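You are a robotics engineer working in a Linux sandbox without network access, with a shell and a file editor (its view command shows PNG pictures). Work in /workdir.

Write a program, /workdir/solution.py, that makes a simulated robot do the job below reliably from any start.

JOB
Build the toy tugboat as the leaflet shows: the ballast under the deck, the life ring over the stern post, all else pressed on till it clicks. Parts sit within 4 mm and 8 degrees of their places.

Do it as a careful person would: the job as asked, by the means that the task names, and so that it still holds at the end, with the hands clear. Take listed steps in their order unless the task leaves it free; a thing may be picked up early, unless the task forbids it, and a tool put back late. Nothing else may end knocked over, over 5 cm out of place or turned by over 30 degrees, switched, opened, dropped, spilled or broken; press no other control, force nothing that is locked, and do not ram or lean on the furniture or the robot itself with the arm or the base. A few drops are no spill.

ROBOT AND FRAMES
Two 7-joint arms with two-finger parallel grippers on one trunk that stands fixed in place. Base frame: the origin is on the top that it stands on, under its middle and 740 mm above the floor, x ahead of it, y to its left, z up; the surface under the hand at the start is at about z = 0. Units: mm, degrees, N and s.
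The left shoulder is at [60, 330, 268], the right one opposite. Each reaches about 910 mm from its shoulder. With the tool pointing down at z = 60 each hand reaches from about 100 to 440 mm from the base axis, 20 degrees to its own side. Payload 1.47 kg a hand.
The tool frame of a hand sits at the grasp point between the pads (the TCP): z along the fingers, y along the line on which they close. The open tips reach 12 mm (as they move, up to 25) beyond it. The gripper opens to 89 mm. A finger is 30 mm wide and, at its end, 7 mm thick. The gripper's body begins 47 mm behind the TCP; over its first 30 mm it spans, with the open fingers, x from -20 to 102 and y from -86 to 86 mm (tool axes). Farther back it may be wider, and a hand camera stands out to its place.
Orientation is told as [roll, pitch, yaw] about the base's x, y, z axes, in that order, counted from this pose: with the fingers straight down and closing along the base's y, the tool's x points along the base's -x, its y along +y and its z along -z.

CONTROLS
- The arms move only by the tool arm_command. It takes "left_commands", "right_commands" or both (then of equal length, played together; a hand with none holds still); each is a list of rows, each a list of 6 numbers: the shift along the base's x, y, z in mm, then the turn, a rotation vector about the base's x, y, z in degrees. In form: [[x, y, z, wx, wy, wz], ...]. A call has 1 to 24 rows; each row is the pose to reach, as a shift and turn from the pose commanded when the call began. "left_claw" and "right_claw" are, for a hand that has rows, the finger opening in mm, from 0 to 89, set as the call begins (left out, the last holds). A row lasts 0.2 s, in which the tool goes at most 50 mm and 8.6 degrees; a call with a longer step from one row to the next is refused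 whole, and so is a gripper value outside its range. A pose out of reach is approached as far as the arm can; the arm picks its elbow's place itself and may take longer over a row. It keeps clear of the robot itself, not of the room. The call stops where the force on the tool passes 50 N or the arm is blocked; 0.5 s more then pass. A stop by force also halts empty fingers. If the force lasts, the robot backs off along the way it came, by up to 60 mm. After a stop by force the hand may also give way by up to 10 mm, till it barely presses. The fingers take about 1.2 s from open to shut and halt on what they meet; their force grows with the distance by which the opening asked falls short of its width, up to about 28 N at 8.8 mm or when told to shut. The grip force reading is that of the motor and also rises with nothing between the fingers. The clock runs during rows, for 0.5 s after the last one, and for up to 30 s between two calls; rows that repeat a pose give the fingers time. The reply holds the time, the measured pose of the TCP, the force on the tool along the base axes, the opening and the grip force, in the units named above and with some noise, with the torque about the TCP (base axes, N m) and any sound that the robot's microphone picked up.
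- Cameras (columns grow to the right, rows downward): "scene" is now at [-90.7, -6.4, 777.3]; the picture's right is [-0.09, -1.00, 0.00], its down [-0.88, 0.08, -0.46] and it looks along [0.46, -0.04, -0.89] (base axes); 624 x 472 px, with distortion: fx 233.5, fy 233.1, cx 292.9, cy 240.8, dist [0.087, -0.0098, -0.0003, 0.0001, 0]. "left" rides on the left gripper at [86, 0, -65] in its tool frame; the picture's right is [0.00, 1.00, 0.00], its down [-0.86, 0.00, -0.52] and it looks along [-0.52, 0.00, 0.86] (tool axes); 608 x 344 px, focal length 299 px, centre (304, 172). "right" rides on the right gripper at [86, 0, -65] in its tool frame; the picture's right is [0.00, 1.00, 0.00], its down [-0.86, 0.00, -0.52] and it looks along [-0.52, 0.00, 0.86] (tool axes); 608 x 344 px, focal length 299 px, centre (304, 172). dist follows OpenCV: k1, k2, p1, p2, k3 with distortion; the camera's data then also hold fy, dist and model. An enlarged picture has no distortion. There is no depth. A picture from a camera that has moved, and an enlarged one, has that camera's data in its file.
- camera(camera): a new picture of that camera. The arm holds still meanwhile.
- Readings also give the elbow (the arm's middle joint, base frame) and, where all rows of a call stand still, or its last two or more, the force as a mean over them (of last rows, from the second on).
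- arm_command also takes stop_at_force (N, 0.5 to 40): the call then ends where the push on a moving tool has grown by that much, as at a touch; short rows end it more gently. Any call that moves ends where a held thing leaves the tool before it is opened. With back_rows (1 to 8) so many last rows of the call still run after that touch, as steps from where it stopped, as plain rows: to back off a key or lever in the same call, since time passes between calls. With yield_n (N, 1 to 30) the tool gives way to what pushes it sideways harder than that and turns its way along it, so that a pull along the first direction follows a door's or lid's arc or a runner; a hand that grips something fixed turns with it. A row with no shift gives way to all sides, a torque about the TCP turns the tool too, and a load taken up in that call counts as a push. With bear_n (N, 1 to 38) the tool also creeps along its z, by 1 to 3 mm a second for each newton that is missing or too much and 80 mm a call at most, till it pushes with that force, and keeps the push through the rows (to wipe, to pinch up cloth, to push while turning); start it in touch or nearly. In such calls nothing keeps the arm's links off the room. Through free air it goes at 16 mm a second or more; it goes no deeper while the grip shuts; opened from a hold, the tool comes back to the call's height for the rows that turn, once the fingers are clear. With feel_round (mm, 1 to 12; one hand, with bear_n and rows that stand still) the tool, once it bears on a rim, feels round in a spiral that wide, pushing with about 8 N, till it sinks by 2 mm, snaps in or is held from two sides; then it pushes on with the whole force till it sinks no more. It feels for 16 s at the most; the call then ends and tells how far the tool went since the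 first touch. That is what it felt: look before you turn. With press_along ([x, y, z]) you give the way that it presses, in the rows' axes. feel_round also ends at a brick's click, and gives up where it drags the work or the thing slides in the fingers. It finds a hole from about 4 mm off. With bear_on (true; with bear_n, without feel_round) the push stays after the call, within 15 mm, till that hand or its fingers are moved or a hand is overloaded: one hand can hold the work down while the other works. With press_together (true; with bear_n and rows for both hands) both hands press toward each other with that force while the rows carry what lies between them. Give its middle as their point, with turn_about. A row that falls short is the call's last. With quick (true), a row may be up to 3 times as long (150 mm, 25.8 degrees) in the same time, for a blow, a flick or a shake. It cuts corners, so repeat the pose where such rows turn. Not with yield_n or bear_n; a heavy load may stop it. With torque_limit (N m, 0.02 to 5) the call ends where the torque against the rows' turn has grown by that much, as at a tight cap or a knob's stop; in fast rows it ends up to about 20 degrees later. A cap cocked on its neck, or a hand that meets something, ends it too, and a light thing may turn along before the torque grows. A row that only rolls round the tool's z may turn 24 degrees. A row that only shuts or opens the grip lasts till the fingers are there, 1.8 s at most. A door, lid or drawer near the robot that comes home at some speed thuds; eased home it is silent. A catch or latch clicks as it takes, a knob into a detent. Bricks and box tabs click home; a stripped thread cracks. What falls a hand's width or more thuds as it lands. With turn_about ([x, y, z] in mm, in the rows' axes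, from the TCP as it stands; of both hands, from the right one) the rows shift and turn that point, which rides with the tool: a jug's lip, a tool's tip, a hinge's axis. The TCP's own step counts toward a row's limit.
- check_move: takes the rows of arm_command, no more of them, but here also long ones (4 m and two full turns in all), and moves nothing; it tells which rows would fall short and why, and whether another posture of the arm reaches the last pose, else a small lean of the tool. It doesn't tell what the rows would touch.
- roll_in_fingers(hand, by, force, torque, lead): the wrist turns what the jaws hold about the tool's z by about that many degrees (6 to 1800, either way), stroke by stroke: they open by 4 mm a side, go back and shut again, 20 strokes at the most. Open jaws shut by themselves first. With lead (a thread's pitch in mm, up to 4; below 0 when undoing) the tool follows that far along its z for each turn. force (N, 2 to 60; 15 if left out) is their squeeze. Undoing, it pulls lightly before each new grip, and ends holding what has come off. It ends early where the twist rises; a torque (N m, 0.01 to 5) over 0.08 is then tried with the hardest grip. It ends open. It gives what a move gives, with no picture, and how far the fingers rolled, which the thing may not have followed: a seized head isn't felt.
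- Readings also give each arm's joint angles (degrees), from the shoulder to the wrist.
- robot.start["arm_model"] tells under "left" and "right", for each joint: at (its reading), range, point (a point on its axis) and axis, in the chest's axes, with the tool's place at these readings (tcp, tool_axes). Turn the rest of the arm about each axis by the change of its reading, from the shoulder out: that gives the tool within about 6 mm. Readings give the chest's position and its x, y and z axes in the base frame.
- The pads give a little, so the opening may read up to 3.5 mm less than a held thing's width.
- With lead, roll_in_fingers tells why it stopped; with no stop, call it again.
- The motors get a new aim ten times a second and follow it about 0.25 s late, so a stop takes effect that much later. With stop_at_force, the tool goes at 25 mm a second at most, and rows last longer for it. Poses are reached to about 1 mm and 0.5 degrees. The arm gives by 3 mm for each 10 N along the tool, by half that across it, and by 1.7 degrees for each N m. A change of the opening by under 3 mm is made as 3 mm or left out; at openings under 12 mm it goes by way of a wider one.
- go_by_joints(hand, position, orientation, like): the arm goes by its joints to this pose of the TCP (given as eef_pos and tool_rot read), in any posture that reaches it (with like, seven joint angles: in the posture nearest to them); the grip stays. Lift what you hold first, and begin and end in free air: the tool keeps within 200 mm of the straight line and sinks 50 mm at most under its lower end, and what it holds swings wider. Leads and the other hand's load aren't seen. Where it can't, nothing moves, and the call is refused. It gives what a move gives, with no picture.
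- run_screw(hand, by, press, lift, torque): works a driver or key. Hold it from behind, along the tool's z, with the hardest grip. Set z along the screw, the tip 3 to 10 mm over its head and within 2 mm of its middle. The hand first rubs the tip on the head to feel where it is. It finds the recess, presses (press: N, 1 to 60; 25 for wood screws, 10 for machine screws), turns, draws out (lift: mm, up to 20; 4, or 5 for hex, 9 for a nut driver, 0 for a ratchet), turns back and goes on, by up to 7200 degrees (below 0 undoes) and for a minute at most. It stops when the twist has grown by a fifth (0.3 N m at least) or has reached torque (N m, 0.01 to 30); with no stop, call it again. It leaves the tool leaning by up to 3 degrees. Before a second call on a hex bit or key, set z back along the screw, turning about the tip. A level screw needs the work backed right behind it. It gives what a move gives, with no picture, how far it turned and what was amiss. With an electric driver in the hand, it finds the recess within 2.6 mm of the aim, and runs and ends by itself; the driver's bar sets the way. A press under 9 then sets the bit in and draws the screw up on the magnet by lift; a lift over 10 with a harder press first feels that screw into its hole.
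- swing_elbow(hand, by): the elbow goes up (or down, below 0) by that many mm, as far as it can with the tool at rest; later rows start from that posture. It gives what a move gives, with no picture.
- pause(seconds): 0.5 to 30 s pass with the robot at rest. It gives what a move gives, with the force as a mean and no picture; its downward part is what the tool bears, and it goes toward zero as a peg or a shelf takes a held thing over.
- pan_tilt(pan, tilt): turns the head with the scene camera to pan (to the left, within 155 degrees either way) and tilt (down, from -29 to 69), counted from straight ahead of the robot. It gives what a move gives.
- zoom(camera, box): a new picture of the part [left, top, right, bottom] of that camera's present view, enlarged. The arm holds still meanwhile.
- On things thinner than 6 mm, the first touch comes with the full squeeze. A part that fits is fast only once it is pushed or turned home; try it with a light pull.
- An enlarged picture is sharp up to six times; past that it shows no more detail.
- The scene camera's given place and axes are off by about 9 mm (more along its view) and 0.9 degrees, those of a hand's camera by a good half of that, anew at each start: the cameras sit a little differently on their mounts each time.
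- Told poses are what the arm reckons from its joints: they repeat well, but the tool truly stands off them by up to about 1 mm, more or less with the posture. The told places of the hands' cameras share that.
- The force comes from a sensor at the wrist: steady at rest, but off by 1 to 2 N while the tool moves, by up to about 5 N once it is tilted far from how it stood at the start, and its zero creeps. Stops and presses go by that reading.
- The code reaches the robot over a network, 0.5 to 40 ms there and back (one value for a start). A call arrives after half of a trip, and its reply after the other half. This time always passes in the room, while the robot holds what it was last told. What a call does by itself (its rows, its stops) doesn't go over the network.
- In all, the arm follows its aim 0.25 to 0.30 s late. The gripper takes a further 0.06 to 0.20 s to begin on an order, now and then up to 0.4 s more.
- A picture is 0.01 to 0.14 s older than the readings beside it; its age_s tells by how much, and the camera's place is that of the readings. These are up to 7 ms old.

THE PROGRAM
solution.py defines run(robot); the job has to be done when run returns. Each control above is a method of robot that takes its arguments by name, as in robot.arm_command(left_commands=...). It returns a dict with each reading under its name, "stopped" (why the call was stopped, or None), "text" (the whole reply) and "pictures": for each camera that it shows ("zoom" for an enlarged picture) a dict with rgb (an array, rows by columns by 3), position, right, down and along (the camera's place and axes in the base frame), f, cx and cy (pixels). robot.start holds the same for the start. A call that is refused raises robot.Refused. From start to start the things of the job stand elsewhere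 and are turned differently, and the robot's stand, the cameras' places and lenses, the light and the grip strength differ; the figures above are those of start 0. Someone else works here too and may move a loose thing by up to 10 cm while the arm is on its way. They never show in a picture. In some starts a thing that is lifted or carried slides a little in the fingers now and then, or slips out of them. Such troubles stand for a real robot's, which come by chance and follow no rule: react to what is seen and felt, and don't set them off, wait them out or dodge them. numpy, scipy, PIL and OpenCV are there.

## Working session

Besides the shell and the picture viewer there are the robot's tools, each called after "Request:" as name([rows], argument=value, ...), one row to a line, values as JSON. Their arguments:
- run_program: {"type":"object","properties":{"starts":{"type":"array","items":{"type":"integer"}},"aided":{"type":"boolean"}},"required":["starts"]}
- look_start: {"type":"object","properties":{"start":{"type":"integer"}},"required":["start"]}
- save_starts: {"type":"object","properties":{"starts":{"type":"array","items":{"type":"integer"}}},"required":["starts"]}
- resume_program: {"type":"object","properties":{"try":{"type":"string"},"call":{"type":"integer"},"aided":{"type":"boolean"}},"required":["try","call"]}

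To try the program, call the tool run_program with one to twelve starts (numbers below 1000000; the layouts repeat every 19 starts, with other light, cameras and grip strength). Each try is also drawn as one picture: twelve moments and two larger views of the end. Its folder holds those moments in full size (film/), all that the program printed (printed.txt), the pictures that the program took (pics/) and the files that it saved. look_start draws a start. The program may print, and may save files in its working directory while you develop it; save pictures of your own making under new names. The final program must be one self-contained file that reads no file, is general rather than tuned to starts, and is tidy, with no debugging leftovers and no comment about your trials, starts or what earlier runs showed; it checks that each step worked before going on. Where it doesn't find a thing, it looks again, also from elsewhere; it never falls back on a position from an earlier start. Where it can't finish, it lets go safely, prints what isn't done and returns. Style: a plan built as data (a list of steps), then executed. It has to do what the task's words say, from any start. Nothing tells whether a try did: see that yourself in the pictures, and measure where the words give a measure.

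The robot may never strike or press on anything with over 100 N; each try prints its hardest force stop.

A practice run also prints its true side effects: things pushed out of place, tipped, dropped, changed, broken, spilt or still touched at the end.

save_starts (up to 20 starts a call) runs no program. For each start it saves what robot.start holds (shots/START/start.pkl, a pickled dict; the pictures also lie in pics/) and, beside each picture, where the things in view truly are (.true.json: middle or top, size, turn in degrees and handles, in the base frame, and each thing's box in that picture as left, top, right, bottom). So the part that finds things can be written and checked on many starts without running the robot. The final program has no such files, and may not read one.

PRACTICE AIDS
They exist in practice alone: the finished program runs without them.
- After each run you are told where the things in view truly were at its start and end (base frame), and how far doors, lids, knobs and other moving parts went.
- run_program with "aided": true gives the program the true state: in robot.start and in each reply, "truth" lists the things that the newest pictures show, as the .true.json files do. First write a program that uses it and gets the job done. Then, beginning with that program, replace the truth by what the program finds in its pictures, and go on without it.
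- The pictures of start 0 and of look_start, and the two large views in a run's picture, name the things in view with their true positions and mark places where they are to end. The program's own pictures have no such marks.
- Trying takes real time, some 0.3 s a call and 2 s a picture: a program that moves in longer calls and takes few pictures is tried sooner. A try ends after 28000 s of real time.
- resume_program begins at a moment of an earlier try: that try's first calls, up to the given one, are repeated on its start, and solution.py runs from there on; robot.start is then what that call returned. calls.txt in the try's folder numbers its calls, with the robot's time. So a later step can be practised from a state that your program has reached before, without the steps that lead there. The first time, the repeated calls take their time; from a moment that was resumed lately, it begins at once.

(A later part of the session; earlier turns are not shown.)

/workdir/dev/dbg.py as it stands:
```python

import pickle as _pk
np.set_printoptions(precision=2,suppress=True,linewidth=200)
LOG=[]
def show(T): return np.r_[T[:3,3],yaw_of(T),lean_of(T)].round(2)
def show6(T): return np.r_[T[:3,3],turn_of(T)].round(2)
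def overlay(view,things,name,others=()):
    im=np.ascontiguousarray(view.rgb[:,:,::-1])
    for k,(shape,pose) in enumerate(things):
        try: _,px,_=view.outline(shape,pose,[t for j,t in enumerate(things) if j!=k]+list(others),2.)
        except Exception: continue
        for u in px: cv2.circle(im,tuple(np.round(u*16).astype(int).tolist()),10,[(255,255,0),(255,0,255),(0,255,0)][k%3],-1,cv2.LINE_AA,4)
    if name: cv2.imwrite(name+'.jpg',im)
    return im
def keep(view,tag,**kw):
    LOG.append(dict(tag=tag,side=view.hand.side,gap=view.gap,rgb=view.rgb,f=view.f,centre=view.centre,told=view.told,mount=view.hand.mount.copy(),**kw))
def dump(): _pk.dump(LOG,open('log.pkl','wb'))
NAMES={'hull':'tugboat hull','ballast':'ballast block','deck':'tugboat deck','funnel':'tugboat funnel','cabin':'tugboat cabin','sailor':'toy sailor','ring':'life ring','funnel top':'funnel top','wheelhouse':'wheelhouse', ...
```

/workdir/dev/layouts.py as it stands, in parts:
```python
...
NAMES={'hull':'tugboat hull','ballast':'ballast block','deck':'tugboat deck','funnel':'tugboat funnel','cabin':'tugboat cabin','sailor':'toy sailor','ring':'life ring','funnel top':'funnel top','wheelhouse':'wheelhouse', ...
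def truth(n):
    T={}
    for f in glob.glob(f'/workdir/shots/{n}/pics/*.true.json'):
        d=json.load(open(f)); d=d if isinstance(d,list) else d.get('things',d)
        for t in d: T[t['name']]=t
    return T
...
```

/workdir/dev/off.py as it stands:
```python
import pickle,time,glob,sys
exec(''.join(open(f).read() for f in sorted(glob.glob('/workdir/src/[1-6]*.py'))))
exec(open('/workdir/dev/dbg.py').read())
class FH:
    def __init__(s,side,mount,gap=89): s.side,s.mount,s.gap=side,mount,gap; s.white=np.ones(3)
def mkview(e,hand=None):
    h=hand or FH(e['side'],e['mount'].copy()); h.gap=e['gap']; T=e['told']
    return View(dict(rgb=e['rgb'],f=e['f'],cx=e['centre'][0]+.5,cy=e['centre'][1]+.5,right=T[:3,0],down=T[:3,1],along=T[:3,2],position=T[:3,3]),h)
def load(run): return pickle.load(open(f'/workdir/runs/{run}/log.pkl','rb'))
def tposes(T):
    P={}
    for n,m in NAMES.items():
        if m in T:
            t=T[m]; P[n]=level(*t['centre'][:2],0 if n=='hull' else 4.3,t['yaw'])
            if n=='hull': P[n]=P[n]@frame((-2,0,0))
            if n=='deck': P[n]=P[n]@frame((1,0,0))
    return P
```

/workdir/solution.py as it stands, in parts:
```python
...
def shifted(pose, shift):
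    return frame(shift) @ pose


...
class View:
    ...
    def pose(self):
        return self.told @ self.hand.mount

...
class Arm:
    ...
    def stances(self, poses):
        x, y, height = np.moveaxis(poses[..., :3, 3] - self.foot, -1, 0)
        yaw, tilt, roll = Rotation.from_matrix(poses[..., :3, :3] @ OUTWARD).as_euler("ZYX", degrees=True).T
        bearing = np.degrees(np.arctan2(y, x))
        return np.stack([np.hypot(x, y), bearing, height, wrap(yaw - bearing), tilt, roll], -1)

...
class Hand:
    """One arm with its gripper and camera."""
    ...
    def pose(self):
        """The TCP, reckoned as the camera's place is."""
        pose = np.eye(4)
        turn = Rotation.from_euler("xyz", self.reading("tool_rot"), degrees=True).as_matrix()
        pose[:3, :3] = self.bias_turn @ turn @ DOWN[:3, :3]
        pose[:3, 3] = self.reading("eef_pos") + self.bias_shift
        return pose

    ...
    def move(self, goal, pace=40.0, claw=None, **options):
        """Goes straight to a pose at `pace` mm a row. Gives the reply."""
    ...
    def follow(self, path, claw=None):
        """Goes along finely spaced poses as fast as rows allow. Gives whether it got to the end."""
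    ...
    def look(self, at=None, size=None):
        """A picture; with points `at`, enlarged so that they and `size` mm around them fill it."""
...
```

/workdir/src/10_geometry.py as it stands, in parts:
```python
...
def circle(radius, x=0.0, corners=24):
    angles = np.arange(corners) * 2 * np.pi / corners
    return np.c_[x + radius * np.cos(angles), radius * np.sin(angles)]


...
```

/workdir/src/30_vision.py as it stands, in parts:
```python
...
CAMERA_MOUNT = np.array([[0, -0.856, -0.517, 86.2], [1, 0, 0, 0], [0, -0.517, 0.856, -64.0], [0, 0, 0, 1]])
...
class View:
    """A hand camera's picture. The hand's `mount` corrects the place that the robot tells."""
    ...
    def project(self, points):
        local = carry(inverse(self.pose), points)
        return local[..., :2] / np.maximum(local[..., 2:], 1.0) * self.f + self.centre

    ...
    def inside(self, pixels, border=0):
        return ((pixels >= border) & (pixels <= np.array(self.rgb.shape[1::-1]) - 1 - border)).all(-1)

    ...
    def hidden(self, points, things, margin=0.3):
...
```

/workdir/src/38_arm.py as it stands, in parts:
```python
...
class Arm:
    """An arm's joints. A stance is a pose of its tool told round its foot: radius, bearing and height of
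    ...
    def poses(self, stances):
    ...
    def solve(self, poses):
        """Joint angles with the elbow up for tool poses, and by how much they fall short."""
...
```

View /workdir/pics/a.png

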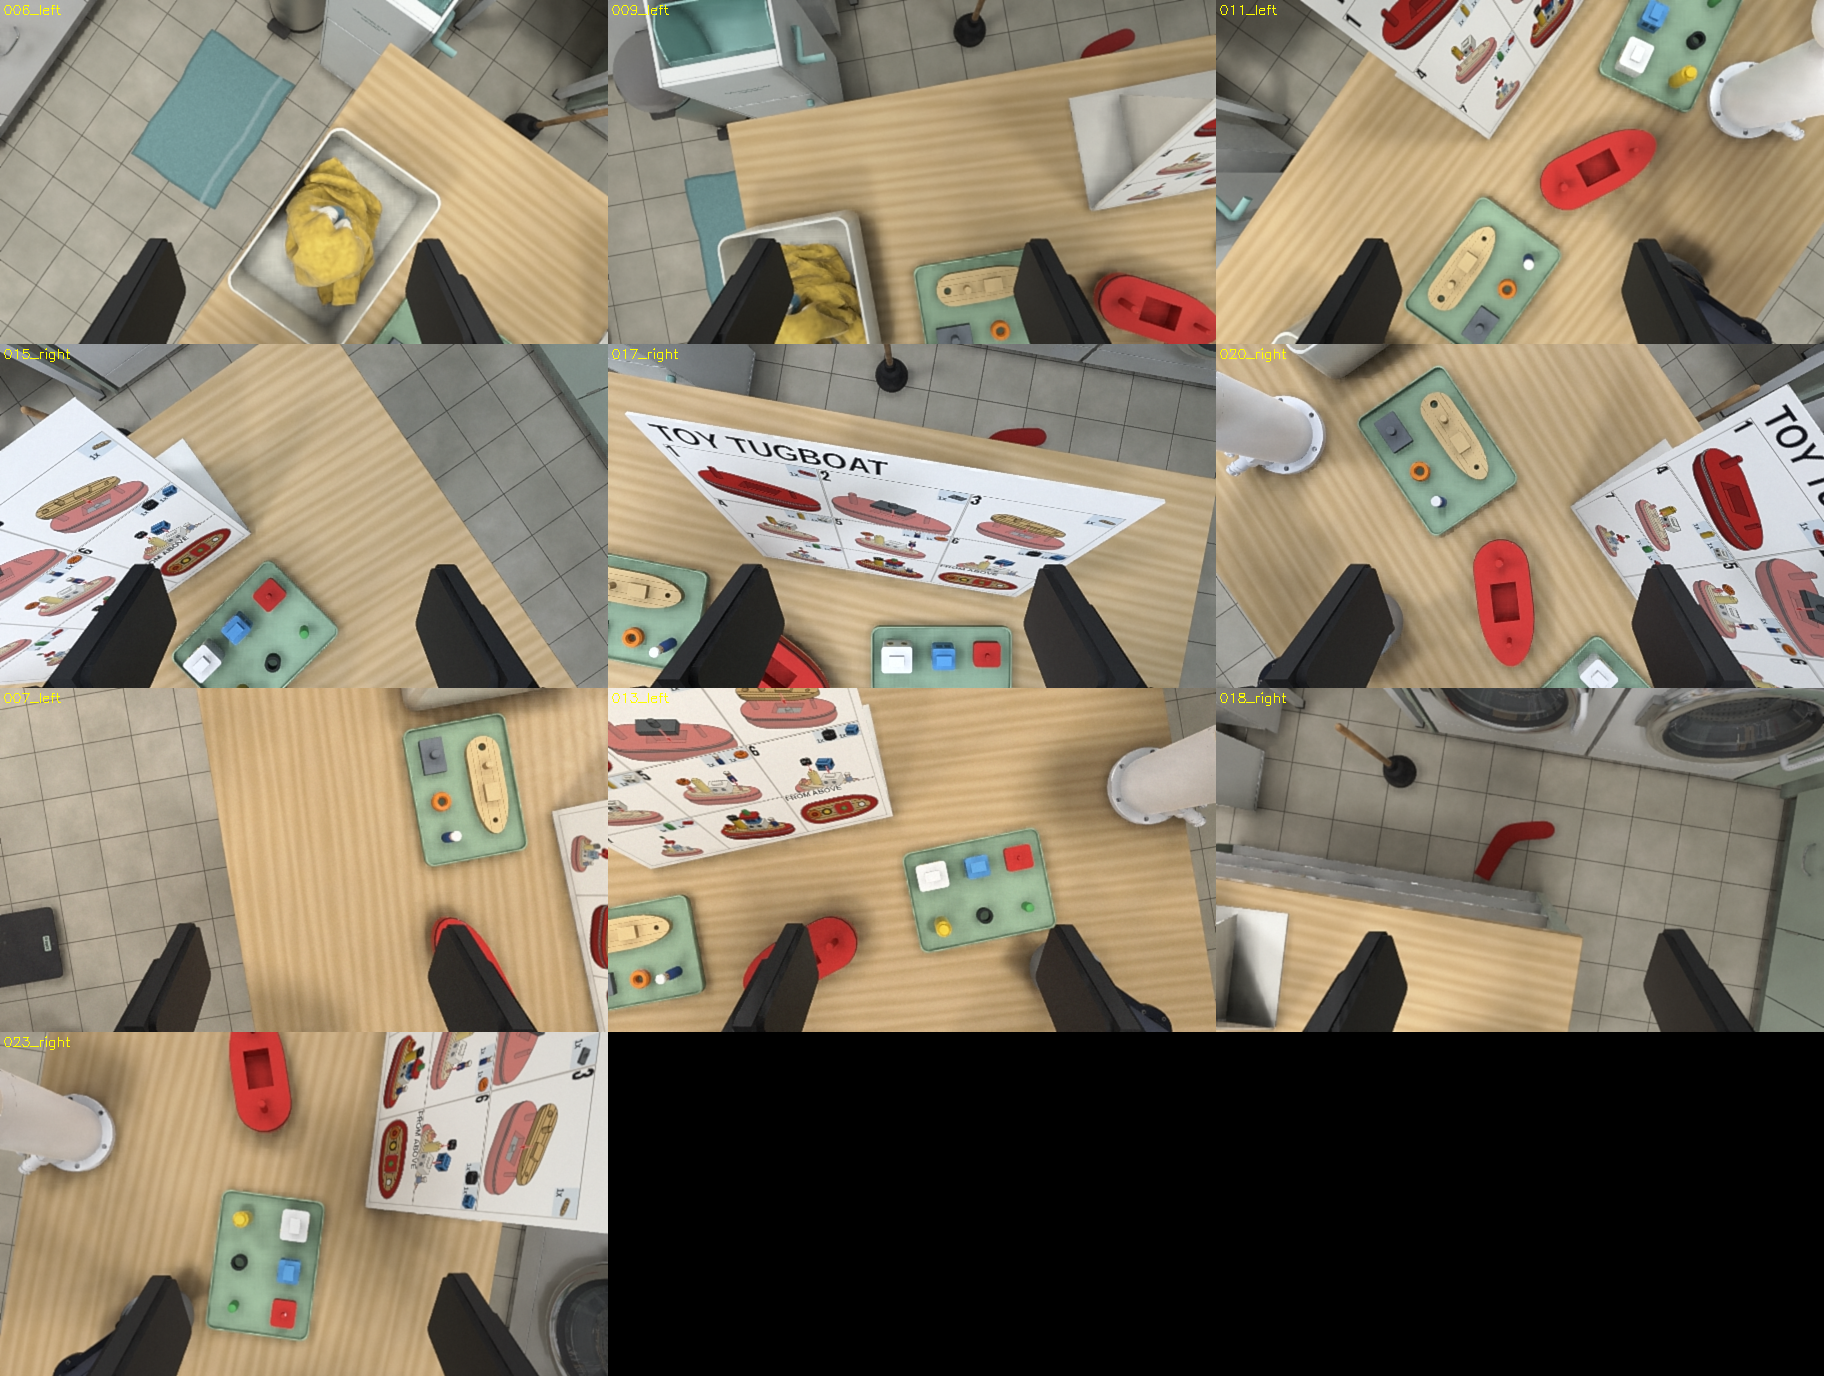

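```bash
cd /workdir && python3 dev/layouts.py | head -19; cat dev/e4.py | head -40; cat > dev/s1.py <<'E'
exec(open('/workdir/dev/off.py').read())
S=pickle.load(open('/workdir/shots/0/start.pkl','rb'))
A={s:Arm(S,s) for s in('left','right')}
print(A['left'].limits, A['left'].points.round(), A['left'].tool.round(1))
def fake(side,tool,gap=89):
    T=tool@CAMERA_MOUNT
    return View(dict(rgb=np.zeros((344,608,3),np.uint8),f=299,cx=304,cy=172,right=T[:3,0],down=T[:3,1],along=T[:3,2],position=T[:3,3]),FH(side,np.eye(4),gap))
X,Y=np.meshgrid(np.arange(-100,900,10),np.arange(-800,800,10),indexing='ij'); P=np.c_[X.ravel(),Y.ravel(),0*X.ravel()]
n=0
for s,sg in(('left',1),('right',-1)):
    for st in([290,22,400,0,-25,0],[470,-8,400,0,-25,0],[330,-52,400,0,-25,0]):
        st=np.array(st,float); st[1]*=sg; T=A[s].poses(st); j,e=A[s].solve(T[None]); print(st,j.round(),e.round())
        v=fake(s,T); n=n+(v.inside(v.project(P),8)&~v.hidden(P,[v.fingers]))
im=cv2.applyColorMap((n.reshape(X.shape)[::-1,::-1]*42).astype(np.uint8),cv2.COLORMAP_JET); im=cv2.resize(im,None,fx=6,fy=6,interpolation=0)
sys.path.insert(0,'/workdir/dev'); from layouts import truth
for k in range(19):
    for m,t in truth(k).items():
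        if m in NAMES.values(): cv2.circle(im,(int((795-t['centre'][1])*.6),int((895-t['centre'][0])*.6)),2,(0,0,0),-1)
for y in(-330,0,330): cv2.circle(im,(int((795-y)*.6),int((895-(60 if y else 0))*.6)),36,(255,255,255),2)
cv2.imwrite('/workdir/pics/a.png',im)
E
python3 dev/s1.py
```

```text
0  hull:416/310 balla:149/609 deck:251/583 funne:640/143 cabin:666/223 sailo:252/482 ring:202/537 funne:710/141 wheel:735/222 roof:803/243 lamp:781/173
1  hull:351/618 balla:584/983 deck:579/909 funne:314/428 cabin:395/402 sailo:471/848 ring:520/908 funne:335/363 wheel:412/330 roof:441/262 lamp:369/302
2  hull:412/301 balla:146/658 deck:239/617 funne:537/200 cabin:573/259 sailo:210/524 ring:172/583 funne:604/151 wheel:638/222 roof:704/206 lamp:673/124
3  hull:444/301 balla:162/619 deck:261/581 funne:649/155 cabin:678/235 sailo:246/486 ring:202/544 funne:718/154 wheel:746/234 roof:814/256 lamp:788/184
4  hull:451/267 balla:? deck:250/585 funne:628/134 cabin:642/215 sailo:247/485 ring:199/540 funne:700/136 wheel:713/216 roof:784/240 lamp:771/171
5  hull:311/529 balla:555/953 deck:559/883 funne:314/409 cabin:393/382 sailo:451/817 ring:495/876 funne:342/344 wheel:416/311 roof:450/243 lamp:381/284
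6  hull:437/310 balla:156/622 deck:256/590 funne:631/150 cabin:662/228 sailo:244/492 ring:199/549 funne:700/139 wheel:730/220 roof:796/236 lamp:769/162
7  hull:472/314 balla:204/646 deck:295/604 funne:627/199 cabin:657/278 sailo:255/512 ring:224/571 funne:? wheel:725/272 roof:793/286 lamp:?
8  hull:484/294 balla:203/646 deck:300/622 funne:632/206 cabin:661/286 sailo:275/520 ring:236/575 funne:702/199 wheel:729/281 roof:797/295 lamp:?
9  hull:440/294 balla:155/615 deck:254/573 funne:665/148 cabin:688/230 sailo:240/480 ring:196/539 funne:735/160 wheel:758/238 roof:827/266 lamp:806/198
10  hull:? balla:177/582 deck:279/547 funne:630/122 cabin:636/203 sailo:276/450 ring:228/508 funne:702/130 wheel:709/209 roof:781/238 lamp:774/173
11  hull:355/631 balla:581/976 deck:563/893 funne:314/409 cabin:393/382 sailo:459/846 ring:511/902 funne:342/344 wheel:416/311 roof:450/243 lamp:382/283
12  hull:320/635 balla:580/983 deck:575/908 funne:314/409 cabin:392/386 sailo:467/847 ring:515/906 funne:344/344 wheel:418/313 roof:453/244 lamp:386/281
13  hull:322/593 balla:526/912 deck:527/836 funne:309/415 cabin:386/393 sailo:419/778 ring:465/838 funne:339/349 wheel:412/321 roof:449/250 lamp:382/285
14  hull:433/274 balla:157/625 deck:255/586 funne:612/128 cabin:622/208 sailo:239/492 ring:195/550 funne:683/125 wheel:695/205 roof:? lamp:?
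15  hull:219/573 balla:253/852 deck:293/821 funne:442/325 cabin:485/378 sailo:199/723 ring:214/780 funne:507/269 wheel:547/330 roof:610/294 lamp:574/223
16  hull:289/424 balla:177/763 deck:221/706 funne:460/271 cabin:497/321 sailo:138/627 ring:141/686 funne:528/212 wheel:562/272 roof:627/238 lamp:597/165
17  hull:227/503 balla:? deck:232/770 funne:450/258 cabin:483/303 sailo:135/683 ring:155/743 funne:519/196 wheel:549/250 roof:616/212 lamp:589/143
18  hull:483/288 balla:202/632 deck:298/599 funne:628/181 cabin:649/262 sailo:270/501 ring:233/558 funne:699/180 wheel:720/261 roof:789/279 lamp:?
STEPS=[('deck','left',0,36,30,54,1,-12),('funnel','right',-32,44,12,24,26,0),('cabin','right',12,44,6,42,8,0),('sailor','left',58,44,14,18,4,0),('ring','left',-64,44,22,32,1.2,0),
 ('funnel top','right',-32,86,7,26,2,0),('wheelhouse','right',12,70,6,34,6,0),('roof','right',12,94,6,40,1.5,0),('lamp','right',12,103.5,9,16,4,0)]
KEYED=('ballast','deck','cabin','wheelhouse','roof')
def extra(r): return [l for l in r['text'].split('\n') if not l.startswith(('left','right_','right j','chest','clock'))]
def run(robot):
    try: run2(robot)
    finally: dump()
def run2(robot):
    rd=dict(robot.start); print(rd.keys(), rd.get('pictures',{}).keys())
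    robot.start['pictures']={}
    truth={}
    for s in('left','right'):
        r=robot.camera(camera=s); robot.start['pictures'][s]=r['pictures'][s]; rd.update({k:v for k,v in r.items() if k!='pictures'})
    H={s:Hand(robot,rd,s) for s in('left','right')}
    H['left'].mount=frame([1.27,3.45,5.54],[-.11,-.56,-.08]); H['right'].mount=frame([1.98,-2.71,-4.92],[-.08,-.12,.55])
    T={t['name']:t for t in TRUTH}
    P={n:level(*T[m]['centre'][:2],T[m]['foot_top_z'][0]+(.3 if n!='hull' else 0),T[m]['yaw']) for n,m in NAMES.items()}
    P['hull']=level(383,197,0,-94)
    park={'left':level(420,520,260,-90)@DOWN,'right':level(350,-200,260,-137)@DOWN}
    built=[]; last=None
    def hull(h,tag,more=(),reach=8):
        hp=P['hull']; oth=[(SHAPES[n],hp@r_) for n,r_ in built]+list(more)
        v=h.look(carry(hp,[[-96,0,36],[0,42,36],[0,-42,36],[100,0,36],[12,0,110]]),5)
        s,sc=v.align(SHAPES['hull'],hp,oth,reach); hp=v.slide(hp,s); oth=[(SHAPES[n],hp@r_) for n,r_ in built]+list(more)
        hp,q=fit([v],SHAPES['hull'],hp,[5,5,1,.15,.15,3],oth); print(tag,'hull',show(hp),round(sc,2),round(q,2)); keep(v,tag,hull=hp)
        if q>.6: P['hull']=hp
        return v
    for name,side,sx,sz,entry,w,tip,gx in STEPS:
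        print('=====',name,rd['clock']); h=H[side]; shape=SHAPES[name]; yw=3 if name in KEYED else .01
        if last and last is not h: last.move(park[last.side])
        last=h
        if name=='deck':
            h.move(P['hull']@frame((0,0,150))@DOWN,claw=89); v=hull(h,'before'); overlay(v,[(SHAPES['hull'],P['hull'])],'deck_0')
        top=max(b.points[:,2].max() for b in shape)
        grasp=frame((gx,0,tip+finger_reach(w)))@DOWN
        hov=raised(P[name]@grasp,60)
        h.move(shifted(hov,(0,0,max(0,170-hov[2,3]))),claw=w+16); h.move(hov)
        corners=np.vstack([b.points for b in shape])
        v=h.look(carry(P[name],corners),10)
        s,sc=v.align(shape,P[name],(),8); p0=v.slide(P[name],s)
[[-175.  175.]
 [-116.  118.]
 [-175.  175.]
 [  -3.  181.]
 [-175.  175.]
 [ -95.  178.]
 [-175.  175.]] [[ 60. 330. 268.]
 [ 60. 330. 268.]
 [125. 275. 548.]
 [160. 239. 533.]
 [405. -11. 499.]
 [405. -11. 499.]
 [458. -65. 402.]] [[ -1.    0.    0.  458. ]
 [  0.    1.    0.  -65.1]
 [ -0.    0.   -1.  252.6]
 [  0.    0.    0.    1. ]]
[290.  22. 400.   0. -25.   0.] [[-22. -56.  -0. 140.   0.  72.  -0.]] [0.]
[470.  -8. 400.   0. -25.   0.] [[  8. -20.  -0. 118.   0.  57.  -0.]] [0.]
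[330. -52. 400.   0. -25.   0.] [[ 52. -48.  -0. 136.   0.  67.  -0.]] [0.]
[290. -22. 400.   0. -25.   0.] [[-22. -56.  -0. 140.  -0.  72.   0.]] [0.]
[470.   8. 400.   0. -25.   0.] [[  8. -20.   0. 118.  -0.  57.   0.]] [0.]
[330.  52. 400.   0. -25.   0.] [[ 52. -48.  -0. 136.  -0.  67.   0.]] [0.]Traceback (most recent call last):
  File "/workdir/dev/layouts.py", line 20, in <module>
    print(n,{k:(*[int(v) for v in T[k]['centre'][:2]],int(T[k]['yaw'])) for k in T if k not in NAMES.values() or k=='tugboat hull'})
                                                          ~~~~^^^^^^^
KeyError: 'yaw'
```

View /workdir/pics/a.png

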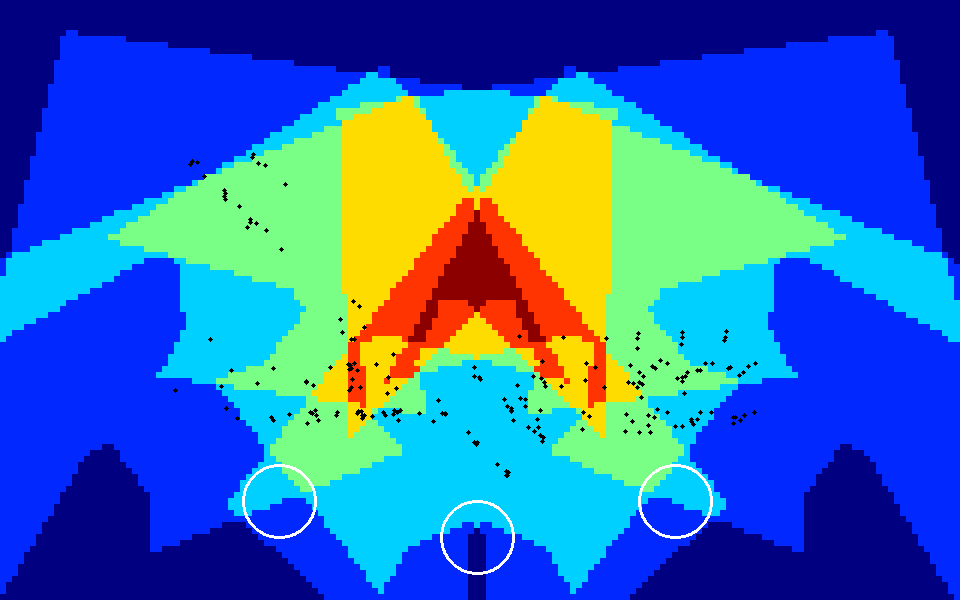

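```bash
cd /workdir && cat > dev/e7.py <<'E'
def run(robot):
    try: run2(robot)
    finally: dump()
def run2(robot):
    rd=dict(robot.start); H={s:Hand(robot,rd,s) for s in('left','right')}
    def go(h,st):
        a=h.arm.stances(h.pose); ok=h.follow(h.arm.poses(np.linspace(a,st,200)[1:]))
        if not ok: print(h.side,st,ok,h.joints,rd['clock'])
    sg={'left':1,'right':-1}
    for h in H.values():
        if h.pose[2,3]<330: h.move(shifted(h.pose,(0,0,340-h.pose[2,3])))
    for h in sorted(H.values(),key=lambda h:-abs(h.pose[1,3])): go(h,[380,80*sg[h.side],350,0,0,0])
    T={}
    for h in H.values():
        s=sg[h.side]
        for r,b in ((270,30),(470,-5),(330,-55),(250,-15)):
            go(h,[r,b*s,400,0,-25,0]); v=h.look(); keep(v,'survey'); T.update({t['name']:t for t in rd['truth']})
        if s>0: go(h,[380,80*s,350,0,0,0])
    LOG.append(dict(tag='truth',truth=T,start={k:v for k,v in robot.start.items() if k!='pictures'}))
    print(rd['clock'])
E
cat src/[1-4]*.py dev/dbg.py dev/e7.py > solution.py
```

```text
(no output)
```

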